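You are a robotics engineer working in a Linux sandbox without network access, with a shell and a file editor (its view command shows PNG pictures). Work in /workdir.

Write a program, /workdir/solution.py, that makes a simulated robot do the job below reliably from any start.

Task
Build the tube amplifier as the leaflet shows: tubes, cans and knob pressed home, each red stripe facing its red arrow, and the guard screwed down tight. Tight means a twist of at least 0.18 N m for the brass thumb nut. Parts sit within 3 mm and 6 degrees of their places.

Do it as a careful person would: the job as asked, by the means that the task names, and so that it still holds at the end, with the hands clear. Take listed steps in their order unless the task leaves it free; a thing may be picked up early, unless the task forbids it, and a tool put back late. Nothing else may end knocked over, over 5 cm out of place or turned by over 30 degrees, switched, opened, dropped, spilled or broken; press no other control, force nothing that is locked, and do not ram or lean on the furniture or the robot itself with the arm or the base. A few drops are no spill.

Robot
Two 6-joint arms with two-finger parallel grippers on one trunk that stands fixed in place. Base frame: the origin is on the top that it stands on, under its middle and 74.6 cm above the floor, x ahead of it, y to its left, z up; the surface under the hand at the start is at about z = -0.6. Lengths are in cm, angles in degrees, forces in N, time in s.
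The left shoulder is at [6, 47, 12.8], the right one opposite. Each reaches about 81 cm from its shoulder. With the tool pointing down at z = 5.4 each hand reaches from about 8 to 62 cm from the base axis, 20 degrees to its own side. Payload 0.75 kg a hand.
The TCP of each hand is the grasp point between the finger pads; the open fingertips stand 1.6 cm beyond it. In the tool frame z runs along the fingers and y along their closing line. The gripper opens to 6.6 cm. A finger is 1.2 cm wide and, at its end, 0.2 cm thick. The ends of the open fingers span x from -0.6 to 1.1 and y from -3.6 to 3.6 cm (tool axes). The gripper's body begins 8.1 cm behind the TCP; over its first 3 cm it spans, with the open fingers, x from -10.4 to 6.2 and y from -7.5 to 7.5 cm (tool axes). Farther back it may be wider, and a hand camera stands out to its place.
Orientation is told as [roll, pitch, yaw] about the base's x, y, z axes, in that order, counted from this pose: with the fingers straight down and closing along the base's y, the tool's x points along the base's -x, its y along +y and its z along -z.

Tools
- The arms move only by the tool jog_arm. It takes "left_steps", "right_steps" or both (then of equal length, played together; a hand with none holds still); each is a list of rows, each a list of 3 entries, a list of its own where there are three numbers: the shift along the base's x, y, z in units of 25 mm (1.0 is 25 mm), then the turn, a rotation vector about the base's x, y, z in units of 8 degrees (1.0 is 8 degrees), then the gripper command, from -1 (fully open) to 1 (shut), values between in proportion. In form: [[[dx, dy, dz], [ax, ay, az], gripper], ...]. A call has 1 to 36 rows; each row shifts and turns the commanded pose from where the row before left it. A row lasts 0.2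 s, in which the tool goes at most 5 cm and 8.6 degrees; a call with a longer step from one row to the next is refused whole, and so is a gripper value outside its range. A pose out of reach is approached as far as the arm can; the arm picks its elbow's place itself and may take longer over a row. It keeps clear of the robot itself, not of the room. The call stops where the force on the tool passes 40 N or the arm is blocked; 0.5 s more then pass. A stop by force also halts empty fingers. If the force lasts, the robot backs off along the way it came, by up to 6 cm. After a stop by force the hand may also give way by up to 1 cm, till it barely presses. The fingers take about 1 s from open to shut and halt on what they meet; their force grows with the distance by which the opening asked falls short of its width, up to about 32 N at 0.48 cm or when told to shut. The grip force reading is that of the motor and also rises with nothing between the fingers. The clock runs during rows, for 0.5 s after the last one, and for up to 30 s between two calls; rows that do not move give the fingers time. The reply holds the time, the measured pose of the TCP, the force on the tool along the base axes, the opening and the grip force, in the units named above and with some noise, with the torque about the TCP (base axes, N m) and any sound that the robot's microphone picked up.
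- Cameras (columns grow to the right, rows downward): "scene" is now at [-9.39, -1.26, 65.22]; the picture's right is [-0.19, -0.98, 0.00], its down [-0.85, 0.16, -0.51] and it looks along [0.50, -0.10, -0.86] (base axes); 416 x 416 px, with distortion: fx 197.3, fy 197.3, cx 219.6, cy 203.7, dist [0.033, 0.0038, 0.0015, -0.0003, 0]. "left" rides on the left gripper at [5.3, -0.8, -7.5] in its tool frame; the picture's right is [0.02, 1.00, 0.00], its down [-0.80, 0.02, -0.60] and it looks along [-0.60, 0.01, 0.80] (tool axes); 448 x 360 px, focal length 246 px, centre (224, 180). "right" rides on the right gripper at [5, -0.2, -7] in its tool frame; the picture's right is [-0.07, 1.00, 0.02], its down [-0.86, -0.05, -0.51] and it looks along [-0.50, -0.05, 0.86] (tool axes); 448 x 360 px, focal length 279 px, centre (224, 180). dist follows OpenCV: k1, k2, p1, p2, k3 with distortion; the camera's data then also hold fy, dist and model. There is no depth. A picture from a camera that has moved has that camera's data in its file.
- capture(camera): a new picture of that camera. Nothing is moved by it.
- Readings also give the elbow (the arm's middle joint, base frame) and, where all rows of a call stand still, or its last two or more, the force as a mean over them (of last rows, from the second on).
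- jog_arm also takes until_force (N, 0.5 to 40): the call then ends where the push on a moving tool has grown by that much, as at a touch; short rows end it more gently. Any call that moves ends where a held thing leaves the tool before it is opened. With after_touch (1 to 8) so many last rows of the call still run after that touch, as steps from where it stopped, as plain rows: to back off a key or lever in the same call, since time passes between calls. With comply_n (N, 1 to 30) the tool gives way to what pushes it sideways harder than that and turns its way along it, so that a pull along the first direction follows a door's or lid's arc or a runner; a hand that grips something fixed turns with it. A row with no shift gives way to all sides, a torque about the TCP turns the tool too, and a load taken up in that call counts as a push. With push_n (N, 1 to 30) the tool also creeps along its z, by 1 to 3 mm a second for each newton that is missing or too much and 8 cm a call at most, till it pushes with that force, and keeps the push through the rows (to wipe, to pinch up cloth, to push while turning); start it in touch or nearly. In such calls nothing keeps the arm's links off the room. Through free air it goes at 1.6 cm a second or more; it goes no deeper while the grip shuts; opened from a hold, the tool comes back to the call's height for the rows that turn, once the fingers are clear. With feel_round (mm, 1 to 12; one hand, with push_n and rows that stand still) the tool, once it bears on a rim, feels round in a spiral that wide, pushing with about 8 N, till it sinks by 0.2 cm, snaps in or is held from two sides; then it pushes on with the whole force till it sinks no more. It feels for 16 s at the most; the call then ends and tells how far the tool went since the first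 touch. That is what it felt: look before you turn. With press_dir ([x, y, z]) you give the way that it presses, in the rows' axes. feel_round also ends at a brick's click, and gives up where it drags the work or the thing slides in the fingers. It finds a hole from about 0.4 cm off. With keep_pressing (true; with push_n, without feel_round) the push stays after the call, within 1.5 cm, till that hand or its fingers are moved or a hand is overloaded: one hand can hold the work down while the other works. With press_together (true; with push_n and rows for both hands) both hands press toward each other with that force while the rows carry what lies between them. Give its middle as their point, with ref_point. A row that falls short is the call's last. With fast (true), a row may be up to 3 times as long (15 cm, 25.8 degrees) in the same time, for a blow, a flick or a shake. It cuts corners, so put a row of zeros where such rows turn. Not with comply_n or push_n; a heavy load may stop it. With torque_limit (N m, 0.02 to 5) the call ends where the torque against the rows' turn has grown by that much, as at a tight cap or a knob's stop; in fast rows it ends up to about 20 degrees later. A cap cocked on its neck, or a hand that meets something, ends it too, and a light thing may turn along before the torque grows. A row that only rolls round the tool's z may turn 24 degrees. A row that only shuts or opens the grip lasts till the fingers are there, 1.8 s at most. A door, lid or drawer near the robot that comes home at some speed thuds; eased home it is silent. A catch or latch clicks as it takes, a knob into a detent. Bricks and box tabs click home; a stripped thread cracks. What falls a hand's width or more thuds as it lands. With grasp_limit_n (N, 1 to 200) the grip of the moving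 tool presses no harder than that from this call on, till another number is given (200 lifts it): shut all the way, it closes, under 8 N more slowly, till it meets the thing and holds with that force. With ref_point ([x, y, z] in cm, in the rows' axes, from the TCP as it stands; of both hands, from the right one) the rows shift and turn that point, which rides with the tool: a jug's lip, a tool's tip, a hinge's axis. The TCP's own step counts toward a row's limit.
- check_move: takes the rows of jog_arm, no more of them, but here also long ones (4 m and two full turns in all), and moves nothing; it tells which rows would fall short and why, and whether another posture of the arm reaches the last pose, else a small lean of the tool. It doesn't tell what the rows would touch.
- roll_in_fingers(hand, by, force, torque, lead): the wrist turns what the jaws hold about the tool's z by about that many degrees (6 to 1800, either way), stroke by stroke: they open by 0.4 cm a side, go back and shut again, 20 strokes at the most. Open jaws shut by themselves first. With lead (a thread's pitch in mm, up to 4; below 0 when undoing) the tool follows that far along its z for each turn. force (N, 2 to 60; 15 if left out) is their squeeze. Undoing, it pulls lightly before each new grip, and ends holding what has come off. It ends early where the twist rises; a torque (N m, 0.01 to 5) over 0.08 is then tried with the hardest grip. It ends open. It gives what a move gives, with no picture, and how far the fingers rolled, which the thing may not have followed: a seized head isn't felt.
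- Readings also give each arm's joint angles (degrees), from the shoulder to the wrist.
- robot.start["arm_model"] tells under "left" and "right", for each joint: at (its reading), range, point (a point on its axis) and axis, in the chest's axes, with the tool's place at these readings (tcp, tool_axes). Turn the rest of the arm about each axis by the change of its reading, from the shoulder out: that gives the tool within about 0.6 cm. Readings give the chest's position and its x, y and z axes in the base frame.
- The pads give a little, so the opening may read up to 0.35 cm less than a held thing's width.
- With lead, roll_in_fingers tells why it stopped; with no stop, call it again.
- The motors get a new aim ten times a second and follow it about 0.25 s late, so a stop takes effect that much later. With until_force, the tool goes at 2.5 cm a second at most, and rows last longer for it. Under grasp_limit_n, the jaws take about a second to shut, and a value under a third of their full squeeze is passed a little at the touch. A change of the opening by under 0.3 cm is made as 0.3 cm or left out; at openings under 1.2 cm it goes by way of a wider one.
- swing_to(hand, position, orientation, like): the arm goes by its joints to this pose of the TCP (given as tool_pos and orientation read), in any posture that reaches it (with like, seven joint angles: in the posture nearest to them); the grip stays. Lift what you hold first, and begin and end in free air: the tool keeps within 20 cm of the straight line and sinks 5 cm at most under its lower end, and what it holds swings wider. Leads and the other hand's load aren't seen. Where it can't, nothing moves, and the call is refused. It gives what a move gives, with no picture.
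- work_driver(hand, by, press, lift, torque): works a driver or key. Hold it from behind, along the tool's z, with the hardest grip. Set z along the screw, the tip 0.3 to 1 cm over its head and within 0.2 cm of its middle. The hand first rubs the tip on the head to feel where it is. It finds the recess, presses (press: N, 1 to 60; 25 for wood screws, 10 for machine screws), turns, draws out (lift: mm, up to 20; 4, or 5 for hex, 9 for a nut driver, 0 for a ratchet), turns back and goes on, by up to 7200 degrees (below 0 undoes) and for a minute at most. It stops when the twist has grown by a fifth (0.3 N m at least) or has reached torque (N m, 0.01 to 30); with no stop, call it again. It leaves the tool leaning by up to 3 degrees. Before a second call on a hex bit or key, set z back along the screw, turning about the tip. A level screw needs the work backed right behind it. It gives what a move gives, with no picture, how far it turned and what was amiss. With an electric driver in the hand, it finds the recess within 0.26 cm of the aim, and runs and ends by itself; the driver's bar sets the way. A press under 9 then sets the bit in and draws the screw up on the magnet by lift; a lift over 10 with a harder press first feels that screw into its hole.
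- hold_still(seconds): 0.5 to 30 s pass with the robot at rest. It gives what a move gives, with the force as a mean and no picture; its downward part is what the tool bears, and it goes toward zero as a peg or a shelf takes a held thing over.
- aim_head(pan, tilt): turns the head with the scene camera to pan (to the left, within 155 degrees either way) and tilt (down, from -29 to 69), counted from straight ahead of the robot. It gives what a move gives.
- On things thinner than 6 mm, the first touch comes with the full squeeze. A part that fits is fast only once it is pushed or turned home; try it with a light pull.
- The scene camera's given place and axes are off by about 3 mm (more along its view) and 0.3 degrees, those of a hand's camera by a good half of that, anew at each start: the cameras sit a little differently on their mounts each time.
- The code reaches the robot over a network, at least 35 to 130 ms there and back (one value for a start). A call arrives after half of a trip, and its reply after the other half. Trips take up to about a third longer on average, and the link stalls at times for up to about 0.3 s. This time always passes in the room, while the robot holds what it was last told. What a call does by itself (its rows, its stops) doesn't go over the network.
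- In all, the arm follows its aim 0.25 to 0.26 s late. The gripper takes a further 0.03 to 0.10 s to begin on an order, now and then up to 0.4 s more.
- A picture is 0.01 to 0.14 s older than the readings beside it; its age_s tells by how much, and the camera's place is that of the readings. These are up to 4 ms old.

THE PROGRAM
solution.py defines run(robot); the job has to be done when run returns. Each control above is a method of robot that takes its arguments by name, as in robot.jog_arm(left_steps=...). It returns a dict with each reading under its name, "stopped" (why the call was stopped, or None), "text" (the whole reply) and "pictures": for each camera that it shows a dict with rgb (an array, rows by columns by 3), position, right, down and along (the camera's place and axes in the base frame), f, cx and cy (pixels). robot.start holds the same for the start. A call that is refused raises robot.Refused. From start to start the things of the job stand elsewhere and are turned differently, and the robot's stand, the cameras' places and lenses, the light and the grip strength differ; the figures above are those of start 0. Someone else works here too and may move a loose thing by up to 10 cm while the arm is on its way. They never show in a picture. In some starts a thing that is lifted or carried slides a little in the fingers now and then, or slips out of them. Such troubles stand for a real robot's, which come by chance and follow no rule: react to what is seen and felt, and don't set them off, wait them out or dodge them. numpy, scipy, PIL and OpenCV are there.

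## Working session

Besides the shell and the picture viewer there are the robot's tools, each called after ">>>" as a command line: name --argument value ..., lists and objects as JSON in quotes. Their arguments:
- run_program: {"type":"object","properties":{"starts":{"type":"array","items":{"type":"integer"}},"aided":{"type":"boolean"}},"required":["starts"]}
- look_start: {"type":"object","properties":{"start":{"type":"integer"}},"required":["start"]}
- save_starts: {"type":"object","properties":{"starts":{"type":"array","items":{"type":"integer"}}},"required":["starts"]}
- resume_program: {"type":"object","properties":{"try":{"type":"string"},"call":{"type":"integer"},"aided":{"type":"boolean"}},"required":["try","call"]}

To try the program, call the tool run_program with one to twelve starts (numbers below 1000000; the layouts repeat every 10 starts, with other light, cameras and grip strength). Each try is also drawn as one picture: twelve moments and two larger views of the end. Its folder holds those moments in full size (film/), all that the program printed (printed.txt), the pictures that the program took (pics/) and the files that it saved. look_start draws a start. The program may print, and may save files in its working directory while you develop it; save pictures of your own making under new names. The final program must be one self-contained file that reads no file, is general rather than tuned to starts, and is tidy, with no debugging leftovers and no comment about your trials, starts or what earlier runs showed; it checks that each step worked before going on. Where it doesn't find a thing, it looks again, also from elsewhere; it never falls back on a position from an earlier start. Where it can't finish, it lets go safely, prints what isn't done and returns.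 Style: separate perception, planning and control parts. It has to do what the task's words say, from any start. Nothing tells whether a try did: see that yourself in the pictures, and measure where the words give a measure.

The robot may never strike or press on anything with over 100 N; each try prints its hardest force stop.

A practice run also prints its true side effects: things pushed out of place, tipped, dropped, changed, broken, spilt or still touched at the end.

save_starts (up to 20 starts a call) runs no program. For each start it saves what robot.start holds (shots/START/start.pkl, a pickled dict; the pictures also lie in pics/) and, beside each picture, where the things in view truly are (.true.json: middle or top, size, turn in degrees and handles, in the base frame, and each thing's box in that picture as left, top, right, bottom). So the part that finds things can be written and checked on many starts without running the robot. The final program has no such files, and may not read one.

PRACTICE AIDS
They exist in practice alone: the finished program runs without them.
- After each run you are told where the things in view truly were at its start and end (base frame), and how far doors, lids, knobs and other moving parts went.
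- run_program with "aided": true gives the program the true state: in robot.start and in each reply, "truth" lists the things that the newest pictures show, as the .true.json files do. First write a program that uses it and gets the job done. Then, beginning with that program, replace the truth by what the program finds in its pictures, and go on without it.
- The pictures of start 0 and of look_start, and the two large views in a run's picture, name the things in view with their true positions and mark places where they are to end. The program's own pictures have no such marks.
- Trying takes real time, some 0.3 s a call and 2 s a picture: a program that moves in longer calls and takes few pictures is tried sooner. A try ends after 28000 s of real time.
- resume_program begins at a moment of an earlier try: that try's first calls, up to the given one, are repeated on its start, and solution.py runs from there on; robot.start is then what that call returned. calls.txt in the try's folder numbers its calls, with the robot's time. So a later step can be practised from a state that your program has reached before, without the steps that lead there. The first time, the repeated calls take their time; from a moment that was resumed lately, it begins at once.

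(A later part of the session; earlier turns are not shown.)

```bash
cd /workdir && cat src/32_finding.py
```

```text
# ======================================================================================
# Perception: finding the chassis, the board and the loose parts
# ======================================================================================

def patch_scores(view, shape, scale, poses):
    """For each pose, the correlation of the shape's colour patches with the picture."""
    expected = shape.PATCHES[:, 3:].ravel()
    scores = []
    for first in range(0, len(poses), 2000):
        pixels = view.pixels(apply(poses[first:first + 2000], scale * shape.PATCHES[:, :3]))
        seen = sample(view.image, pixels)[..., :3].reshape(len(pixels), -1)
        scores.append(unit(seen - seen.mean(1, keepdims=True)) @ unit(expected - expected.mean()))
    return np.concatenate(scores)


def rough_poses(view, shape, scale, middle, reach, turn_step):
    """The likeliest level poses of a big shape within reach of a point, the best one first."""
    x, y, yaw = grid(*(np.arange(-r, r, 1.5) for r in reach), np.arange(0, 360, turn_step))
    poses = shift_by(middle) @ shift(x, y) @ turn("z", yaw)
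    scores = patch_scores(view, shape, scale, poses)
    dx, dy, dyaw = grid(np.linspace(-1.5, 1.5, 7), np.linspace(-1.5, 1.5, 7), np.linspace(-1, 1, 7) * turn_step)
    found = []
    for _ in range(6):
        best = np.argmax(scores)
        near = poses[best] @ shift(dx, dy) @ turn("z", dyaw)
        fine = patch_scores(view, shape, scale, near)
        found.append((fine.max(), near[np.argmax(fine)]))
        scores[(np.hypot(x - x[best], y - y[best]) < 4) & (np.abs(wrap(yaw - yaw[best])) < 2.5 * turn_step)] = -1
    return [pose for _, pose in sorted(found, key=lambda entry: -entry[0])]


def fit_board(world, views):
    screens = world.placed([CHASSIS.body(), *CHASSIS.screens()], world.chassis)
    dx, dy, yaw = grid(np.arange(-3, 3.1, 0.5), np.arange(-3, 3.1, 0.5), np.arange(-8, 8.1, 1.0))
    rack = shift_by(world.scale * BOARD.RACK)
    poses = world.board @ rack @ shift(dx, dy) @ turn("z", yaw) @ inverse(rack)
    scores = sum(edge_scores(view, visible_edges(BOARD, world.scale, world.board, view, screens), poses, 2.5)
                 for view in views if view.sees(apply(world.board @ rack, BOARD.PATCHES[:24, :3] - BOARD.RACK)).any())
    return fit_shape(BOARD, world.scale, poses[np.argmax(scores)], views, [2, 2, 0.3, 0.01, 0.01, 3],
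                     (12, 9, 6, 4, 3), screens)


def free_spots(world, middle, reach, ignored=(), spacing=0.4):
    """A grid of the points on the ground round a middle that nothing known takes up."""
    x, y = grid(*(np.arange(-r, r, spacing) for r in reach))
    spots = np.column_stack([x + middle[0], y + middle[1], np.zeros(len(x))])
    spots[:, 2] = world.ground(spots)
    taken = (world.placed(CHASSIS.solids(), world.chassis) + world.placed([BOARD.leaflet()], world.board)
             + [solid.grown(-0.5) for solid in STAND] + world.shapes(*ignored))
    return spots[clearance(np.column_stack([spots + Z, np.full(len(x), 0.7)])[:, None], taken, 0.1) > 0]


def nearest_views(views, points, screens, count):
    """The views that show the points best."""
    merits = [view.sees(points, screens).mean() ** 2 / norm(view.eye - points[0]) for view in views]
    return [views[k] for k in np.argsort(merits)[::-1][:count] if merits[k] > 0.5 * max(merits)]


def colour_pattern(kind, scale, attitude):
    """What a part shows from above: finishes, their points and weights. Beside the part, its main
    finish counts against it."""
    skin = [band for band in kind.skin(apply(inverse(attitude), 100 * Z)) if band[2] > 0.45]
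    total = sum(weight for _, _, weight in skin)
    pattern = [(finish, scale * points, weight / total) for finish, points, weight in skin]
    finish, points, _ = max(pattern, key=lambda entry: entry[2])
    x, y = grid(*[np.arange(-14, 14, 0.2)] * 2)
    level = points.mean(0) + np.column_stack([x, y]) @ attitude[:2, :3]
    beside = level[np.abs(kind.solids()[0].scaled(scale).distance(level) - 0.6) < 0.1]
    return pattern + [(finish, beside[::len(beside) // 13 | 1], -1.0)]


def colour_scores(world, pattern, poses, views):
    """For each pose, how well the pictures show the pattern."""
    middles = apply(poses, pattern[-1][1].mean(0))
    total, weight = np.zeros(len(poses)), np.full(len(poses), 0.25)
    for view in views:
        seen = view.sees(middles)
        seen[seen] = view.sees(middles[seen], world.screens()[:2])
        nearness = (30 / norm(middles[seen] - view.eye)) ** 2 * unit(view.eye - middles[seen])[:, 2] ** 2
        weight[seen] += nearness
        for finish, points, share in pattern if seen.any() else ():
            shown = sample(view.presence(finish), view.pixels(apply(poses[seen], points)))
            total[seen] += nearness * share * shown.mean(1)
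    return total / weight


def likely_poses(world, kind, attitudes, views, spots, count):
    """The poses on the spots at which the pictures' colours agree best with a part. The spots are
    first sifted by those points of its pattern that hardly move as it turns."""
    attitudes = sized(attitudes, world.scale)
    pattern = colour_pattern(kind, world.scale, attitudes[0])
    core = []
    for finish, points, share in pattern:
        points = apply(attitudes[0], points)
        core.append((finish, apply(turn("z", np.arange(0, 360, 60)), points[np.argmin(norm(points[:, :2]))]), share))
    promise = colour_scores(world, core, shift_by(spots), views)
    poses = (shift_by(spots[np.argsort(-promise)[:150 * count]])[:, None] @ attitudes).reshape(-1, 4, 4)
    scores = colour_scores(world, pattern, poses, views)
    middles = apply(poses, world.scale * origin(kind.solids()[0].pose))
    for _ in range(count):
        best = np.argmax(scores)
        if scores[best] <= 0:
            return
        yield poses[best]
        alike = np.abs(dot(poses[:, :3, 1], poses[best, :3, 1])) > 0.8
        scores *= np.where(norm(middles - middles[best]) < 2.0, np.where(alike, 0, 0.6), 1)


def search_pose(kind, scale, guess, views, spread, pivot, screens=()):
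    """Fits a part that may be off from the guess by the spread, along and about the pivot's axes."""
    scatter = np.random.default_rng(0).normal(0, 1, (400, 6)) * spread
    scatter[0] = 0
    pose = guess
    for share, blur in ((1.0, 3.0), (0.7, 1.5), (0.4, 1.5), (0.2, 0.8)):
        poses = pose @ pivot @ twist(share * scatter) @ inverse(pivot)
        scores = sum(edge_scores(view, choose(visible_edges(kind, scale, pose, view, screens), slice(None, None, 2)),
                                 poses, blur) for view in views)
        pose = poses[np.argmax(scores)]
    return fit_shape(kind, scale, guess, views, spread, (4, 3, 2), screens, pose, pivot)


def pin_stripes(view, kind, scale, pose, screens):
    """Short lines along a part's pins, as far as they show in the view."""
    eye = apply(inverse(pose), view.eye)
    across = unit(np.cross(Z, eye))
    lines = join([line_edge(scale * (offset * across + kind.bottom * Z), scale * (offset * across - 0.1 * Z),
                            across, ANY_COLOUR, 3) for offset in np.linspace(-1, 1, 11) * kind.pins.radius])
    return choose(lines, view.sees(apply(pose, lines.points), [*screens, kind.solids()[0].scaled(scale).moved(pose)]))


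def copper_glow(view, kind, scale, pose, screens):
    """Whether a tube's glass is warmer where its wires should be than farther up, and whether that shows."""
    points = apply(pose @ shift(z=scale * (kind.wires + np.array([0, 2.0]))), 0.25 * np.r_[np.eye(3), -np.eye(3)])
    warmth = (sample(view.image, view.pixels(points)) @ [1, -0.5, -0.5, 0]).mean(1)
    return np.array([np.tanh((warmth[0] - warmth[1]) / 6), 1]) * view.sees(points.reshape(-1, 3), screens).all()


def sheen(view, kind, scale, pose, screens):
    """Whether a polished part shows bands of light along it, and how much of it shows."""
    around = turn("z", heading(apply(inverse(pose), view.eye)) + np.arange(-45, 46, 15))[:, :3, 0]
    points = apply(pose @ shift(z=scale * kind.length * np.linspace(0.1, 0.9, 7)), scale * kind.radius * around)
    seen = view.sees(points[:, 3], screens)
    bands = np.tanh(np.ptp(sample(view.image, view.pixels(points)) @ BRIGHT, axis=1) / 25) ** 2
    return np.array([bands @ seen, seen.sum()])


def likeness(kind, scale, pose, views, screens=()):
    """How well the pictures bear out a part at this pose, from 0 to about 1: the product of what
    its outline, colours, pins, wires and polish say. Each of these is kept as a sum and a count."""
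    clues = outline, colours, pins, wires, polish = np.array([[0, 15], [0, 1e-6], [2, 6], [0.1, 0.1], [1, 1]])
    for view in views:
        poses = shift_by(np.column_stack(grid(*[np.linspace(-0.14, 0.14, 5)] * 2)) @ view.pose[:3, :2].T) @ pose
        edges = visible_edges(kind, scale, pose, view, screens)
        scores = edge_scores(view, edges, poses, 0.8)
        best = poses[np.argmax(scores)]
        outline += scores.max(), len(edges.points)
        for finish, points, weight in kind.skin(apply(inverse(best), view.eye) / scale):
            points = apply(best, scale * points)
            seen = weight * view.sees(points, screens)
            colours += np.mean(seen * finish.chance(sample(view.image, view.pixels(points)))), seen.mean()
        if kind.pins:
            stripes = pin_stripes(view, kind, scale, best, screens)
            pins += max(edge_scores(view, stripes, best[None], 0.3)[0], 0), len(stripes.points)
        if kind.wires:
            wires += copper_glow(view, kind, scale, best, screens)
        if kind is PILLAR and abs(pose[2, 2]) < 0.3:
            polish += sheen(view, kind, scale, best, screens)
    likeness.clues = clues  #dev
    outline, colours, pins, wires, polish = np.maximum(clues[:, 0] / clues[:, 1], 0)
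    return outline * colours * min(0.5 + 1.5 * pins, 1) * (0.5 + 0.5 * wires) * polish / kind.plainness


def stripe_bearing(scale, pose, views, screens):
    """How far round from a large tube's x axis its red stripe lies, and how squarely it was seen:
    0 if not at all, 1 if it faced a camera."""
    bearings = np.arange(-180, 180, 1.0)
    found = []
    for view in views:
        poses = fit_shape(LARGE_TUBE, scale, pose, [view], [0.1, 0.1, 0.03, 0.3, 0.3, 0.01], (3, 2),
                          screens).pose @ turn("z", bearings)
        points = apply(poses, scale * STRIPE)
        squareness = dot(unit(view.eye - points[:, 0]), poses[:, :3, 0])
        seen = view.sees(points.reshape(-1, 3), screens).reshape(points.shape[:2]) & (squareness[:, None] > 0.03)
        rgb = sample(view.image, view.pixels(points))[..., :3]
        redness = (seen * (rgb[..., 0] - rgb[..., 1:].max(-1)) / (rgb[..., 0] + 25)).sum(1) / (seen.sum(1) + 0.5)
        peak = np.argmax(redness)
        if redness[peak] > 0.22:
            apart = wrap(bearings - bearings[peak])
            weights = np.maximum(redness - redness[peak] / 2, 0) * (np.abs(apart) < 25)
            whole = seen[np.abs(apart) < 14].any(1).all()
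            found.append((bearings[peak] + np.average(apart, weights=weights),
                          squareness[peak] / squareness.max() * (1.0 if whole else 0.2)))
        log("    stripe", round(redness[peak], 2), np.round(found[-1:], 1))  #dev
    if not found:
        return 0.0, 0.0
    angles, merits = np.transpose(found)
    return heading(merits ** 4 @ turn("z", angles)[:, :3, 0]), merits.max()


Sight = namedtuple("Sight", "likeness kind pose")


def landmarks(kind, scale, pose):
    """The middle of a part and points all round it."""
    body = kind.solids()[0].scaled(scale).moved(pose)
    return apply(body.pose, body.half * np.array([0 * X, X, -X, Y, -Y, Z, -Z]))


def either_end(kind, scale, pose):
    """A part's pose, and the one in which it takes up the same room the other way round."""
    body = kind.solids()[0].scaled(scale).pose
    return pose @ body @ turn("x", [0, 180]) @ inverse(body)


def recognise(kind, scale, guess, views, screens, reversal=1.0):
    """The best sight of a resting part near the guess. `reversal` weighs that it lies the other way round."""
    lying = abs(guess[2, 2]) < 0.6
    spread = [1, 0.5, 0.4, 1, 2, 3] if kind is GUARD else [0.35, 0.35, 0.6 if lying else 0.25, 8, 8, 0.01]
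    sights = []
    for start in either_end(kind, scale, guess)[:2 if lying else 1]:
        pose = search_pose(kind, scale, start, views, spread, kind.solids()[0].scaled(scale).pose, screens).pose
        sights.append(Sight(likeness(kind, scale, pose, views, screens), kind, pose))
    return sights[-1] if reversal * sights[-1].likeness > sights[0].likeness else sights[0]


def squared_up(kind, pose, tool):
    """The pose that a part takes when flat fingers shut on it."""
    pads = tool @ shift(FINGER_MIDDLE, 0, 0.7)
    local = inverse(pads) @ pose
    spine = 0 if kind is GUARD else 2
    along = local[:3, spine]
    touched = origin(local) - along * (origin(local) @ along)
    turned = twist([0, 0, 0, *np.degrees(np.cross(along, unit(along * [1, 0, 1])))])
    return pads @ shift_by(touched * [1, 0, 1]) @ turned @ shift_by(-touched) @ local


def between_pads(kind, scale, guess, tool, view, screens, doubt):
    """The best sight in one view of a part that may have slid between the pads. `doubt` is how far
    the hand itself may be from where it is known to be in this view."""
    pads = tool @ shift(FINGER_MIDDLE, 0, 1.0)

    def sight(slide, spread):
        start = pads @ slide @ inverse(pads) @ guess
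        spread = np.hypot(spread, doubt * np.array([1, 1, 1, 3, 3, 3]))
        pose = search_pose(kind, scale, start, [view], spread, inverse(start) @ pads, screens).pose
        return Sight(likeness(kind, scale, pose, [view], screens), kind, pose)

    steady = sight(np.eye(4), [0.15, 0.06, 0.15, 0.6, 2, 0.6])
    along = axis_of(inverse(pads) @ guess)
    slid = max((sight(turn("y", lean) @ shift_by(way * along), [0.35, 0.08, 0.35, 0.8, 6, 0.8])
                for way, lean in zip(*grid([-1, 0, 1], [-13, 0, 13]))), key=lambda sight: sight.likeness)
    between_pads.scores = steady.likeness, slid.likeness  #dev
    return slid if slid.likeness > 1.3 * steady.likeness + 0.1 else steady


def sights_of(world, kind, views, spots, count, ignored=()):
    """Poses at which a part of this kind may rest on the spots, the likeliest one first."""
    screens = world.screens(*ignored)
    guesses = [(chance, guess) for chance, attitudes in kind.attitudes()
               for guess in likely_poses(world, kind, attitudes, views, spots, round(count * chance ** 2))]
    if kind.pins:
        guesses += [(1.0, shift_by(hole)) for hole in world.rack_holes() if norm(spots - hole).min() < 1]
    sights = []
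    for chance, guess in guesses:
        chosen = nearest_views(views, landmarks(kind, world.scale, guess), screens, 3)
        if chosen:
            sight = recognise(kind, world.scale, guess, chosen, screens)
            sights.append(sight._replace(likeness=chance * sight.likeness))
    return sorted(sights, key=lambda sight: -sight.likeness)


def distinct_parts(world, sights, wanted):
    """Of the sights, the likeliest ones that take up no common room, as many of each kind as wanted.
    Small tubes come last, since their outline also fits within a large one."""
    parts = []
    sights = [sight for sight in sights if sight.likeness > sight.kind.doubt]
    for sight in sorted(sights, key=lambda sight: (sight.kind is SMALL_TUBE, -sight.likeness)):
        points = landmarks(sight.kind, world.scale, sight.pose)
        core = (points + points[0]) / 2
        free = all(world.shape_of(part)[0].distance(core).min() > 0 for part in parts)
        if free and sum(part.kind is sight.kind for part in parts) < wanted.count(sight.kind):
            parts.append(Part(sight.kind, sight.pose))
            parts[-1].l = sight.likeness  #dev
    return parts
```

```bash
cd /workdir && cat src/80_handling.py src/90_assembly.py
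```

```text
# ======================================================================================
# Control: picking up, passing on and setting down
# ======================================================================================

class Handler:
    """Gets a part into a hand that holds it fit for its seat."""

    def __init__(self, rig, lookout, planner):
        self.rig, self.lookout, self.planner, self.world = rig, lookout, planner, rig.world
        self.misses = []     # tool poses at which the fingers did not get hold of a part

    def approach(self, pick):
        """Takes the open hand in front of a part and looks whether it is still there."""
        _, part, arm, grip, opening = pick
        arm.asked_opening = min(opening, FULL_OPENING)
        self.rig.reach(arm, part.pose @ grip @ Planner.BACK_OFF)
        view, screens, point = self.lookout.look(arm), self.world.screens(part), origin(part.pose @ grip)
        pivot = inverse(part.pose) @ frame(point, point - view.eye, view.pose[:3, 0])
        pose = search_pose(part.kind, self.world.scale, part.pose, [view], [0.2, 0.2, 0.05, 0.5, 0.5, 2], pivot,
                           screens).pose
        seen = likeness(part.kind, self.world.scale, pose, [view], screens) > part.kind.doubt * 0.6
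        log("  take: off", untwist(inverse(part.pose @ grip) @ pose @ grip), round(likeness(part.kind, self.world.scale, pose, [view], screens), 2))  #dev
        show(view, part.kind, pose, "take")  #dev
        if seen:
            part.pose = pose
        return seen

    def grasp(self, pick):
        _, part, arm, grip, _ = pick
        tool = part.pose @ grip
        self.misses.append(tool)
        arm.glide(tool @ shift(z=-2.6), speed=1.5, rest=2)
        arm.settle(tool @ shift(z=-2.6), tolerance=0.12, tries=2)
        arm.glide(tool, speed=0.6, rest=2)
        log("  at", untwist(inverse(tool) @ arm.pose))  #dev
        if norm(origin(arm.pose - tool)) > 0.7:
            raise Setback(f"the fingers did not get round the {part.kind.name}")
        arm.set_opening(0.0)
        log("  shut", arm.opening, arm.reply[arm.hand + "_grip_force"])  #dev
        if abs(arm.opening + 0.2 - self.planner.grips(part.kind).widths.mean()) > 0.5:
            self.let_go(arm, pick.opening)
            raise Setback(f"the fingers did not shut on the {part.kind.name}")
        self.misses.pop()
        part.pose = squared_up(part.kind, part.pose, arm.pose)
        arm.hold(part)

    def let_go(self, arm, opening=None):
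        arm.relax()
        arm.load = None
        arm.set_opening(opening or arm.opening + 1.1, grasp_limit_n=200)
        arm.back_off()

    def choose(self, seat):
        """The loose part that is easiest to bring to the seat, confirmed by a close look."""
        for _ in range(4):
            if not self.world.loose(seat.kind):
                self.lookout.find_parts()
            parts = self.world.loose(seat.kind)
            part = min(parts, key=lambda part: cheapest(self.picks(part, seat)).cost, default=None)
            if part and self.lookout.confirm(part):
                return part
            if part:
                self.lookout.search_near(part)
        raise Setback(f"no {seat.kind.name} was found")

    def picks(self, part, seat):
        """Ways to pick a part up, the best one first; those like an earlier miss come later."""
        def cost(pick):
            unlike = [norm(untwist(inverse(miss) @ part.pose @ pick.grip) / [2, 2, 2, 20, 20, 20]) for miss in self.misses]
            return pick.cost + 2 * np.exp(-np.square(unlike)).sum()

        picks = self.planner.picks(part, self.planner.prospects(part, seat))
        return sorted((pick._replace(cost=cost(pick)) for pick in picks), key=lambda pick: pick.cost)

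    def pick_up(self, seat):
        """Lifts a part for the seat; returns the arm that holds it."""
        for last_try in (False, True):
            part = self.choose(seat)
            for pick in self.picks(part, seat)[:150]:
                self.rig.park(self.rig.other(pick.arm))
                if pick.arm.admits(pick.arm.kinematics.joints(part.pose @ pick.grip @ [Planner.BACK_OFF, np.eye(4)])):
                    break
            else:
                raise Setback(f"no hand can get at the {part.kind.name}")
            log("  pick", round(pick.cost, 1), pick.arm.hand, desc(pick.grip), round(pick.opening, 1), origin(part.pose))  #dev
            if self.approach(pick) or last_try:
                break
        self.grasp(pick)
        pick.arm.glide(shift(z=3) @ pick.arm.pose)
        return pick.arm

    def pass_on(self, giver, handover):
        """Hands the part to the other arm, which is returned."""
        part, taker = giver.load, self.rig.other(giver)
        log("  pass", round(handover.cost, 1), desc(handover.grip), origin(handover.meeting))  #dev
        self.rig.park(taker)
        self.rig.reach(giver, handover.meeting @ giver.grip)
        if part.kind.slender:
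            self.lookout.measure_hold(giver, self.lookout.watch(giver))
        pick = Pick(0, part, taker, handover.grip, giver.opening + 1.6)
        self.approach(pick)
        self.grasp(pick)
        self.let_go(giver)
        self.rig.park(giver)
        return taker

    def examine(self, arm):
        """Measures how the part sits in the fingers. A keyed one is turned till its stripe faces a camera."""
        part = arm.load
        if not part.kind.slender:
            self.lookout.measure_hold(arm, [self.lookout.look(arm)])
            return
        sides = [Y, -Y]
        for _ in range(6 if part.kind.keyed else 2):
            showing = self.planner.showing(arm, sides)
            if showing.pose is None:
                break
            self.rig.park(self.rig.other(arm))
            self.rig.reach(arm, showing.pose @ arm.grip)
            side = max(sides, key=lambda side: arm.pose[2, :3] @ side)
            views = self.lookout.watch(arm, [side])
            measured = self.lookout.measure_hold(arm, views)
            squareness = self.lookout.read_stripe(part, views)
            arm.hold(part)
            if squareness > 0.75 if part.kind.keyed else measured:
                return
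            sides = [arm.grip[0, :3] if part.oriented else (inverse(arm.grip) @ turn("z", 135) @ arm.grip)[:3, :3] @ side]
        if part.kind.keyed and not part.oriented:
            raise Setback(f"the stripe of the {part.kind.name} was not seen")

    def set_down(self, arm, pose):
        log("  set down", origin(pose))  #dev
        self.rig.park(self.rig.other(arm))
        self.rig.reach(arm, shift(z=2.5) @ pose @ arm.grip)
        arm.glide(shift(z=0.8) @ pose @ arm.grip, rest=2)
        arm.dip(origin(arm.load.pose - pose)[2] + 0.4, 3)
        self.let_go(arm)

    def empty_hands(self):
        arm = self.rig.holder()
        if arm:
            place = cheapest(self.planner.resting_places(arm))
            if place.pose is None:
                raise Setback(f"there is no room to set the {arm.load.kind.name} down")
            self.set_down(arm, place.pose)

    def bring(self, seat):
        """Returns an arm that holds a part so that it can put it into the seat."""
        for regrips in range(6):
            arm = self.rig.holder() or self.pick_up(seat)
            if np.isfinite(self.planner.seating(arm, seat).cost):
                self.examine(arm)
            seating = self.planner.seating(arm, seat)
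            log("  seating cost", round(seating.cost, 1))  #dev
            if seating.cost < 2.5 + regrips ** 2:
                return arm
            prospects = self.planner.prospects(arm.load, seat)
            handover = self.planner.handover(arm, self.rig.other(arm), prospects)
            options = [seating, handover]
            if arm.load.kind.squat or np.isinf(cheapest(options).cost):
                options.append(self.planner.setting_down(arm, prospects))
            best = cheapest(options)
            if np.isinf(best.cost):
                break
            if best is seating:
                return arm
            if best is handover:
                self.pass_on(arm, handover)
            else:
                self.set_down(arm, best.pose)
        raise Setback(f"no hold was found for the {seat.name}")
# ======================================================================================
# The job
# ======================================================================================

class Assembly:
    ATTEMPTS = 6

    def __init__(self, robot):
        self.rig = Rig(robot)
        self.lookout = Lookout(self.rig)
        self.mishaps = Setback, robot.Refused
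        self.world = self.handler = self.fitter = None

    def prepare(self):
        for arm in self.rig.arms.values():
            arm.follow([PARKED])
        TAG[0] = "cal"  #dev
        self.lookout.find_work()
        TAG[0] = "survey"  #dev
        self.lookout.find_parts()
        self.world = self.rig.world
        self.handler = Handler(self.rig, self.lookout, Planner(list(self.rig.arms.values()), self.world))
        self.fitter = Fitter(self.handler)

    def fill(self, seat):
        """Gets a part into this seat and, if it can, home there, recovering from setbacks."""
        TAG[0] = seat.name; log("==", seat.name, self.rig.robot.n, self.rig.robot.clock, len(_SHOWN))  #dev
        doubtful = None
        for attempt in range(self.ATTEMPTS):
            try:
                self.lookout.check_chassis()
                if doubtful:
                    self.trace(doubtful, seat)
                    doubtful = None
                if attempt in (2, 4):
                    self.handler.empty_hands()
                if not self.world.occupant(seat):
                    self.fitter.insert(self.handler.bring(seat), seat)
                return self.fitter.secure(self.world.occupant(seat))
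            except self.mishaps as mishap:
                print(f"{seat.name}: {mishap}")
                log("SETBACK", self.rig.robot.n, len(_SHOWN), mishap, [f.name for f in traceback.extract_tb(mishap.__traceback__)][1:])  #dev
                doubtful = getattr(mishap, "part", None) or doubtful
        if not self.world.occupant(seat):
            raise Setback(f"the {seat.name} could not be fitted")

    def trace(self, part, seat):
        """Finds out what has become of a part that was meant for the seat."""
        world, last_known = self.world, part.pose
        if part not in world.parts:
            return
        if norm(origin(last_known - world.seat_pose(seat))[:2]) < 6:
            part.pose = shift(z=0.3) @ world.seat_pose(seat)
            if self.lookout.confirm(part) and world.has_entered(part, seat):
                part.seat = seat
                return
        part.seat, part.snapped, part.pose = None, False, last_known
        self.lookout.search_near(part)

    def withdraw(self):
        """Sets down what is still held and takes both hands away from the work."""
        steps = [self.handler.empty_hands] if self.handler else []
        steps += [lambda arm=arm: self.rig.park(arm) for arm in self.rig.arms.values() if self.rig.world]
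        for step in steps:
            try:
                step()
            except self.mishaps as mishap:
                print(f"While withdrawing: {mishap}")

    def unfinished(self):
        done = [part.seat for part in self.world.parts if part.home] if self.world else []
        return [seat.name for seat in SEATS if not any(seat is other for other in done)]


def run(robot):
    assembly = Assembly(robot)
    try:
        assembly.prepare()
        for seat in SEATS:
            assembly.fill(seat)
    except assembly.mishaps as mishap:
        print(f"Giving up: {mishap}")
    assembly.withdraw()
    unfinished = assembly.unfinished()
    print("Not done: " + ", ".join(unfinished) if unfinished else "The amplifier is built.")
```

```bash
cd /workdir && cat src/85_fitting.py src/25_seats.py src/26_world.py
```

```text
# ======================================================================================
# Control: putting parts into their seats and fastening them
# ======================================================================================

class Fitter:
    TOUCH, FEEL, PRESS = 3, 6, 33               # N: a part is let down, felt into its seat, pressed on its top
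    PUSH, SLIPPERY_PUSH = 22, 13                # N with a part between the fingers, and with a can

    def __init__(self, handler):
        self.handler = handler
        self.rig, self.lookout, self.planner, self.world = handler.rig, handler.lookout, handler.planner, handler.world

    def line_up(self, arm, seat):
        """Brings the held part over its seat; returns its pose in the seat as this hand sees it."""
        for last_try in (False, True):
            goal = self.planner.seating(arm, seat).pose
            self.rig.park(self.rig.other(arm))
            self.rig.reach(arm, shift(z=seat.entry + 1.8) @ goal @ arm.grip)
            view = self.lookout.look(arm)
            drift = self.lookout.drift(view)
            show(view, [arm.load.kind, CHASSIS], [arm.load.pose, self.world.chassis], "hover")  #dev
            if not seat.kind.slender:
                self.lookout.measure_hold(arm, [view])
            if drift is not None:
                return shift_by(origin(drift @ goal - goal) * [1, 1, 0]) @ goal
            if last_try:
                return goal
            self.lookout.check_chassis()

    def feel(self, arm, mouth, hover, depth):
        """Lets the held part down toward a pose and so far beyond. Returns how far below it it gets."""
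        part = arm.load
        arm.settle(arm.above(mouth @ arm.grip, hover), apply(inverse(arm.grip), self.world.scale * part.kind.leads().mean(0)))
        log("  hover", true_state(arm.robot, part))  #dev
        arm.dip(origin(arm.pose - mouth @ arm.grip)[2] + depth, self.TOUCH if part.kind is PILLAR else self.FEEL)
        return origin(mouth @ arm.grip - arm.pose)[2]

    def find_rim(self, arm, mouth):
        """The held part's pose at the seat's mouth, at the height at which it touches the rim.
        A pillar would only tip over the end of its rod, so it is not tried."""
        tool = mouth @ arm.grip
        if arm.load.kind is PILLAR:
            arm.glide(arm.above(tool, 0.6), speed=0.5, rest=3)
            return mouth
        beside = shift_by(self.planner.roomier_side(arm, tool, 0.6 * unit(tool[:3, 1] * [1, 1, 0])))
        arm.glide(arm.above(beside @ tool, 0.8), speed=0.5, rest=3)
        depth = self.feel(arm, beside @ mouth, 0.8, 0.7)
        return shift(z=-max(depth, -0.7)) @ mouth if depth < 0.55 else mouth

    def enter(self, arm, seat, goal):
        """Feels for the place where the held part goes deeper than the seat's rim; returns the way there
        from where the seat was thought to be."""
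        mouth = self.find_rim(arm, shift(z=self.world.scale * seat.entry) @ goal)
        search = HoleSearch()
        log("  rim", rel(arm, goal)[:3], true_state(arm.robot, arm.load))  #dev
        for _ in range(16):
            offset = search.next_offset()
            if arm.snapped:
                return offset
            arm.rise(origin(mouth - arm.load.pose)[2] + 0.55)
            entered = self.feel(arm, offset @ mouth, 0.5, seat.play + 0.2) > max(seat.play - 0.35, seat.play / 2)
            log("  felt", entered, rel(arm, goal)[:3], true_state(arm.robot, arm.load))  #dev
            if seat.kind is PILLAR:
                entered &= self.is_round_rod(arm, goal)
            if entered:
                self.rig.park(self.rig.other(arm))
                return offset
            search.rule_out(origin(arm.load.pose - goal))
        raise Setback(f"the {seat.name} did not go in")

    def is_round_rod(self, arm, goal):
        """Looks how the held pillar has turned between the fingers, and whether its foot is still at the rod."""
        arm.relax()
        self.lookout.measure_hold(arm, self.lookout.watch(arm))
        return norm(origin(arm.load.pose - goal)[:2]) < 0.6

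    def insert(self, arm, seat):
        """Puts the held part into its seat and lets go of it."""
        part, goal = arm.load, self.line_up(arm, seat)
        arm.snapped = False
        try:
            felt = self.enter(arm, seat, goal) @ goal
            if origin(part.pose - goal)[2] > 2:
                arm.glide(shift(z=0.9) @ felt @ arm.grip, speed=0.7, rest=2)
        except Setback:
            if arm.load:
                arm.glide(shift(z=seat.entry + 1.5 - origin(part.pose - goal)[2]) @ arm.pose, speed=0.7, rest=2)
            raise
        if seat.fastening == "press":
            arm.dip(origin(part.pose - goal)[2] + 0.5, self.SLIPPERY_PUSH if part.kind is CAN else self.PUSH, arm.q)
        elif seat.fastening == "rest":
            arm.dip(origin(part.pose - goal)[2] + 0.5, self.TOUCH)
        else:
            goal = shift(z=seat.entry - seat.play - 0.2) @ goal
        log("  pushed", rel(arm, goal)[:3], true_state(arm.robot, part))  #dev
        part.seat, part.snapped, part.pose = seat, arm.snapped, goal
        arm.load, arm.snapped = None, False
        self.handler.let_go(arm)
        log("  released", true_state(arm.robot, part))  #dev

    def secure(self, part):
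        """Makes sure that a part in its seat is home, by the means that the seat calls for."""
        means = {"press": self.press_home, "rest": self.rests_well, "screw": self.screw_down}
        part.home = means[part.seat.fastening](part)
        if not part.home:
            raise Setback(f"the {part.seat.name} is not home", part)

    def rests_well(self, part, height=0.6):
        """Looks whether a part stands upright in its seat, less than this height above its place."""
        if not self.lookout.confirm(part) or not self.world.has_entered(part, part.seat):
            raise Setback(f"the {part.seat.name} is not in its seat", part)
        misfit = self.world.misfit(part, part.seat)
        log("  misfit", np.array(misfit), true_state(self.rig.robot, part))  #dev
        return misfit.above < height and misfit.lean < 4.2

    def press_home(self, part):
        """True once the part has snapped in, or is seen to be home after the hardest press. A can may
        snap in askew, so it is looked at as well."""
        for _ in range(3):
            if part.snapped and part.kind is not CAN or self.rests_well(part) and part.snapped:
                return True
            self.press_top(part)
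        return self.rests_well(part, 0.6 if part.snapped else 0.25)

    def press_top(self, part):
        """Presses on the middle of a part's top with the fingertips, and brings it upright under the load."""
        _, _, arm, grip, opening = self.planner.pressing(part)
        leaning = shift_by(self.world.scale * part.kind.length * axis_of(part.pose) * [1, 1, 0])
        tool = shift(z=0.4) @ self.world.seat_pose(part.seat) @ grip
        log("  top", arm.hand, desc(grip), origin(leaning))  #dev
        self.rig.park(self.rig.other(arm))
        arm.set_opening(opening)
        self.rig.reach(arm, tool @ shift(z=-2.0))
        tool = self.as_seen(arm, tool)
        arm.glide(arm.above(leaning @ tool, 0.9), speed=0.4, rest=3)
        arm.settle(arm.above(leaning @ tool, 0.9), FINGER[0, 0] * Z, tolerance=0.08)
        arm.dip(2.2, self.PUSH if part.snapped else self.PRESS, arm.kinematics.joints(tool))
        part.snapped, arm.snapped = part.snapped or arm.snapped, False
        arm.back_off()
        log("  pressed", true_state(arm.robot, part))  #dev

    def as_seen(self, arm, tool):
        """A tool pose at the chassis, moved to where this hand's camera shows the chassis to be."""
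        drift = self.lookout.drift(self.lookout.look(arm))
        return tool if drift is None else shift_by(origin(drift @ tool - tool) * [1, 1, 0]) @ tool

    def screw_down(self, part):
        return NutRunner(self.lookout, part, self.planner.turning(part)).screw_down() and self.rests_well(part, 0.4)


class NutRunner:
    """Screws down a thumb nut that sits on its rod, with the last joint of one arm."""

    SNUG, TIGHT, AMPLE = 0.15, 0.23, 0.3     # N m
    PITCH, MOST_TURNS = 0.09, 10

    def __init__(self, lookout, nut, turning):
        self.lookout, self.rig, self.nut = lookout, lookout.rig, nut
        _, self.arm, self.way, self.opening = turning
        self.span = abs(self.way[-1, 5] - self.way[0, 5])
        self.home = self.rig.world.seat_pose(nut.seat)
        middle = self.arm.kinematics.tool(self.way[len(self.way) // 2])
        self.tool = middle @ shift(-FINGER_MIDDLE * (1 - self.span / 300))
        log("  screw", self.arm.hand, self.span, round(angle_between(axis_of(self.tool), -Z)), self.way[0].round())  #dev

    def hold(self):
        """The pose of the tool round the nut as it is now seen."""
        self.lookout.follow_nut(self.arm, self.nut)
        tool = shift_by(origin(self.nut.pose - self.home) * [1, 1, 0]) @ self.tool
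        return tool @ turn("z", heading((inverse(tool) @ self.arm.pose)[:3, 0]))

    def come_down(self):
        """Brings the open fingers round the nut from above, with the motors' aim known exactly."""
        self.rig.reach(self.arm, self.arm.above(self.tool, 2.8))
        self.arm.anchor()
        self.arm.glide(self.hold(), speed=0.5, rest=3)

    def grip(self):
        """Turns the open fingers back and shuts them on the nut. False if they are not well round it."""
        arm = self.arm
        arm.roll(arm.kinematics.side * (self.way[0, 5] - arm.q[5]))
        arm.relax()
        hold = self.hold()
        arm.settle(hold, (FINGER[0, 0] - 0.6) * Z, tolerance=0.07)
        if norm(origin(arm.pose - hold)) > 0.45:
            log("    skipped", origin(arm.pose - hold))  #dev
            return False
        self.state = lambda: origin(arm.pose - hold) @ hold[:3, :3]; self.before = self.state()  #dev
        arm.set_opening(0.0)
        self.shut, self.q = self.state(), arm.q  #dev
        if arm.opening < 1.5:
            self.leave()
            raise Setback(f"the fingers did not shut on the {self.nut.seat.name}", self.nut)
        return True

    def release(self):
        log("    turn", round(self.arm.twist(), 2), self.before, self.shut, self.state(), (self.arm.q - self.q)[:5].round(1), true_state(self.arm.robot, self.nut))  #dev
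        self.arm.relax()
        self.arm.set_opening(self.opening)

    def leave(self):
        self.arm.set_opening(self.opening)
        self.arm.rise(3.0)

    def run_down(self):
        """Turns the nut on, stroke by stroke. True once it begins to resist."""
        for _ in range(int(self.MOST_TURNS * 360 / self.span)):
            if self.grip():
                free = self.arm.roll(self.span, speed=2.2, torque_limit=self.SNUG)
                self.release()
                height = origin(self.nut.pose - self.home)[2]
                self.nut.pose = shift(z=-min(height, self.PITCH * self.span / 360)) @ self.nut.pose
                if not free:
                    return True
        return False

    def wring(self):
        """Turns the held nut on in small steps, till the twist is ample or the pads begin to slip.
        Returns the greatest twist that the nut stood."""
        arm, place, turned, twists = self.arm, origin(self.arm.pose), 0.0, [0.0]
        while turned < 30 and twists[-1] < self.AMPLE and norm(origin(arm.pose) - place) < 0.35:
            step = 0.8 if len(twists) < 3 or twists[-1] > self.TIGHT else 1.5 if twists[-1] > 0.1 else 3.0
            arm.roll(step, speed=0.5)
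            turned += step
            twists.append((arm.twist() - arm.torque @ axis_of(arm.pose)) / 2)
            self.pairs = getattr(self, "pairs", [])[:len(twists) - 2] + [f"{100 * arm.twist():.0f}/{-100 * arm.torque @ axis_of(arm.pose):.0f}"]  #dev
            if self.SNUG < max(twists) > twists[-1] + 0.05:
                break
        log("      tw", *self.pairs)  #dev
        return max(twists)

    def tighten(self):
        """True once the nut has stood a tight twist under two grips; False if it turns freely again."""
        twists = []
        for _ in range(7):
            if self.grip():
                twists.append(self.wring())
                self.release()
                if len(twists) > 1 and sorted(twists)[-2] > self.TIGHT:
                    return True
                if max(twists[-2:]) < self.SNUG:
                    break
        return False

    def screw_down(self):
        """True once the nut is tight."""
        self.rig.park(self.rig.other(self.arm))
        self.arm.set_opening(self.opening)
        for _ in range(4):
            self.come_down()
            resists = self.run_down()
            tight = resists and self.tighten()
            self.leave()
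            if tight or not resists:
                log("  screwed", tight, true_state(self.arm.robot, self.nut))  #dev
                return tight
        return False
# pose: where the part ends, in the chassis's frame; entry: how far above that it first meets the
# chassis; play: how far it is then sure to go in without force; fastening: "press", "rest" or "screw"
Seat = namedtuple("Seat", "name kind pose entry play fastening")


def seat_pair(names, kind, x, y, z, *fit):
    return [Seat(f"{kind.name} {name}", kind, shift(side * x, y, z) @ turn("z", -90), *fit)
            for name, side in zip(names, (-1, 1))]


def leaflet_seats(c=CHASSIS):
    """The seats in the leaflet's order. A large tube's x axis, its stripe, points at the arrow."""
    ends, guard_top = ("by V1", "by V4"), PILLAR.length + GUARD.THICKNESS
    return [*seat_pair(("C1", "C2"), CAN, c.CAN_X, c.CAN_Y, c.SOCKET_SEAT, CAN.pins.length, 0.4, "press"),
            *seat_pair(("V2", "V3"), LARGE_TUBE, c.LARGE_X, c.ROW, c.SOCKET_SEAT, LARGE_TUBE.pins.length, 0.45, "press"),
            *seat_pair(("V1", "V4"), SMALL_TUBE, c.SMALL_X, c.ROW, c.SOCKET_SEAT, SMALL_TUBE.pins.length, 0.45, "press"),
            Seat("knob", KNOB, shift(0, c.KNOB_Y, c.KNOB_SEAT), c.SHAFT_TOP - c.KNOB_SEAT, 0.7, "press"),
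            *seat_pair(ends, PILLAR, c.ROD_X, c.ROW, 0, c.ROD_TOP, 1.3, "rest"),
            Seat("guard", GUARD, shift(0, c.ROW, PILLAR.length), c.ROD_TOP - PILLAR.length, 1.4, "rest"),
            *seat_pair(ends, NUT, c.ROD_X, c.ROW, guard_top, c.ROD_TOP - guard_top, 0.4, "screw")]


SEATS = leaflet_seats()
# ======================================================================================
# Models: what is known of the work
# ======================================================================================

# how far a part's foot is beside and above its place, and by how much the part leans
Misfit = namedtuple("Misfit", "aside above lean")


@dataclass(eq=False)
class Part:
    kind: object
    pose: np.ndarray
    seat: Seat = None           # where it has been put in
    snapped: bool = False       # it has been heard to snap in there
    home: bool = False          # it has been made sure to be home there
    oriented: bool = False      # its x axis is known to point at its stripe

    @property
    def yields(self):
        """Whether a finger may brush it without harm."""
        return not self.seat and (self.kind.squat or self.kind is GUARD or abs(self.pose[2, 2]) < 0.6)


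@dataclass
class World:
    scale: float
    chassis: np.ndarray
    board: np.ndarray
    parts: list = field(default_factory=list)

    def placed(self, solids, pose):
        return [solid.scaled(self.scale).moved(pose) for solid in solids]

    def shape_of(self, part):
        return self.placed(part.kind.solids(), part.pose)

    def balls_of(self, part):
        return self.scale * part.kind.balls()

    def seat_pose(self, seat):
        return self.chassis @ sized(seat.pose, self.scale)

    def move_chassis(self, pose):
        for part in self.parts:
            if part.seat:
                part.pose = pose @ inverse(self.chassis) @ part.pose
        self.chassis = pose

    def misfit(self, part, seat):
        """How a part sits in a seat, however it is turned there."""
        poses = inverse(self.seat_pose(seat)) @ part.pose @ sized(part.kind.symmetries(), self.scale)
        feet = self.scale * part.kind.leads() * [1, 1, 0]
        offsets, leans = apply(poses, feet) - feet, angle_between(axis_of(poses), Z)
        best = np.argmin(norm(offsets).max(1) + leans / 30)
        return Misfit(norm(offsets[best, :, :2]).max(), offsets[best, :, 2].max(), leans[best])

    def has_entered(self, part, seat):
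        aside, above, lean = self.misfit(part, seat)
        return aside < 0.85 and above < min(seat.entry - 0.2, 1.0) and lean < 20

    def occupant(self, seat):
        return next((part for part in self.parts if part.seat is seat), None)

    def loose(self, kind):
        return [part for part in self.parts if part.kind is kind and not part.seat]

    def shapes(self, *ignored):
        return [solid for part in self.parts if part not in ignored for solid in self.shape_of(part)]

    def fixtures(self):
        return self.placed(BOARD.solids(), self.board) + self.placed(CHASSIS.solids(), self.chassis)

    def obstacles(self, *ignored):
        return STAND + self.fixtures() + self.shapes(*ignored)

    def screens(self, *ignored):
        """What may hide a part from a camera."""
        return (self.placed([CHASSIS.body(), *CHASSIS.screens()], self.chassis)
                + self.placed(BOARD.screens(), self.board) + self.shapes(*ignored))

    def clutter(self, points, ways):
        """How ill things at these points stand out when seen from along the ways: 0 against the
        felt, more against the table, and 1 against anything else."""
        behind = points - ways * (points[..., 2:] - origin(self.board)[2]) / np.maximum(ways[..., 2:], 0.01)
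        felt = self.placed(BOARD.levels(), self.board)[1].distance(behind) < 0.1
        busy = (np.abs(behind[:, 0] - 31) > 25) | (np.abs(behind[:, 1]) > 45)
        for solid in self.screens():
            busy |= solid.grown(1.5).hides(behind, points - 4 * ways)
        return np.where(busy, 1.0, np.where(felt, 0.0, 0.25))

    def rack_holes(self):
        return apply(self.board, self.scale * (BOARD.RACK + np.array(BOARD.HOLES) * [1, 1, 0]))

    def ground(self, points):
        """The height of the table, board, rack or chassis under each point."""
        heights = np.full(points.shape[:-1], -np.inf)
        for level in self.placed(BOARD.levels()[:3], self.board) + self.placed([CHASSIS.body()], self.chassis):
            inside = (np.abs((points - origin(level.pose)) @ level.pose[:3, :2]) < level.half[:2]).all(-1)
            heights = np.where(inside, origin(level.pose)[2] + level.half[2], heights)
        return heights
```

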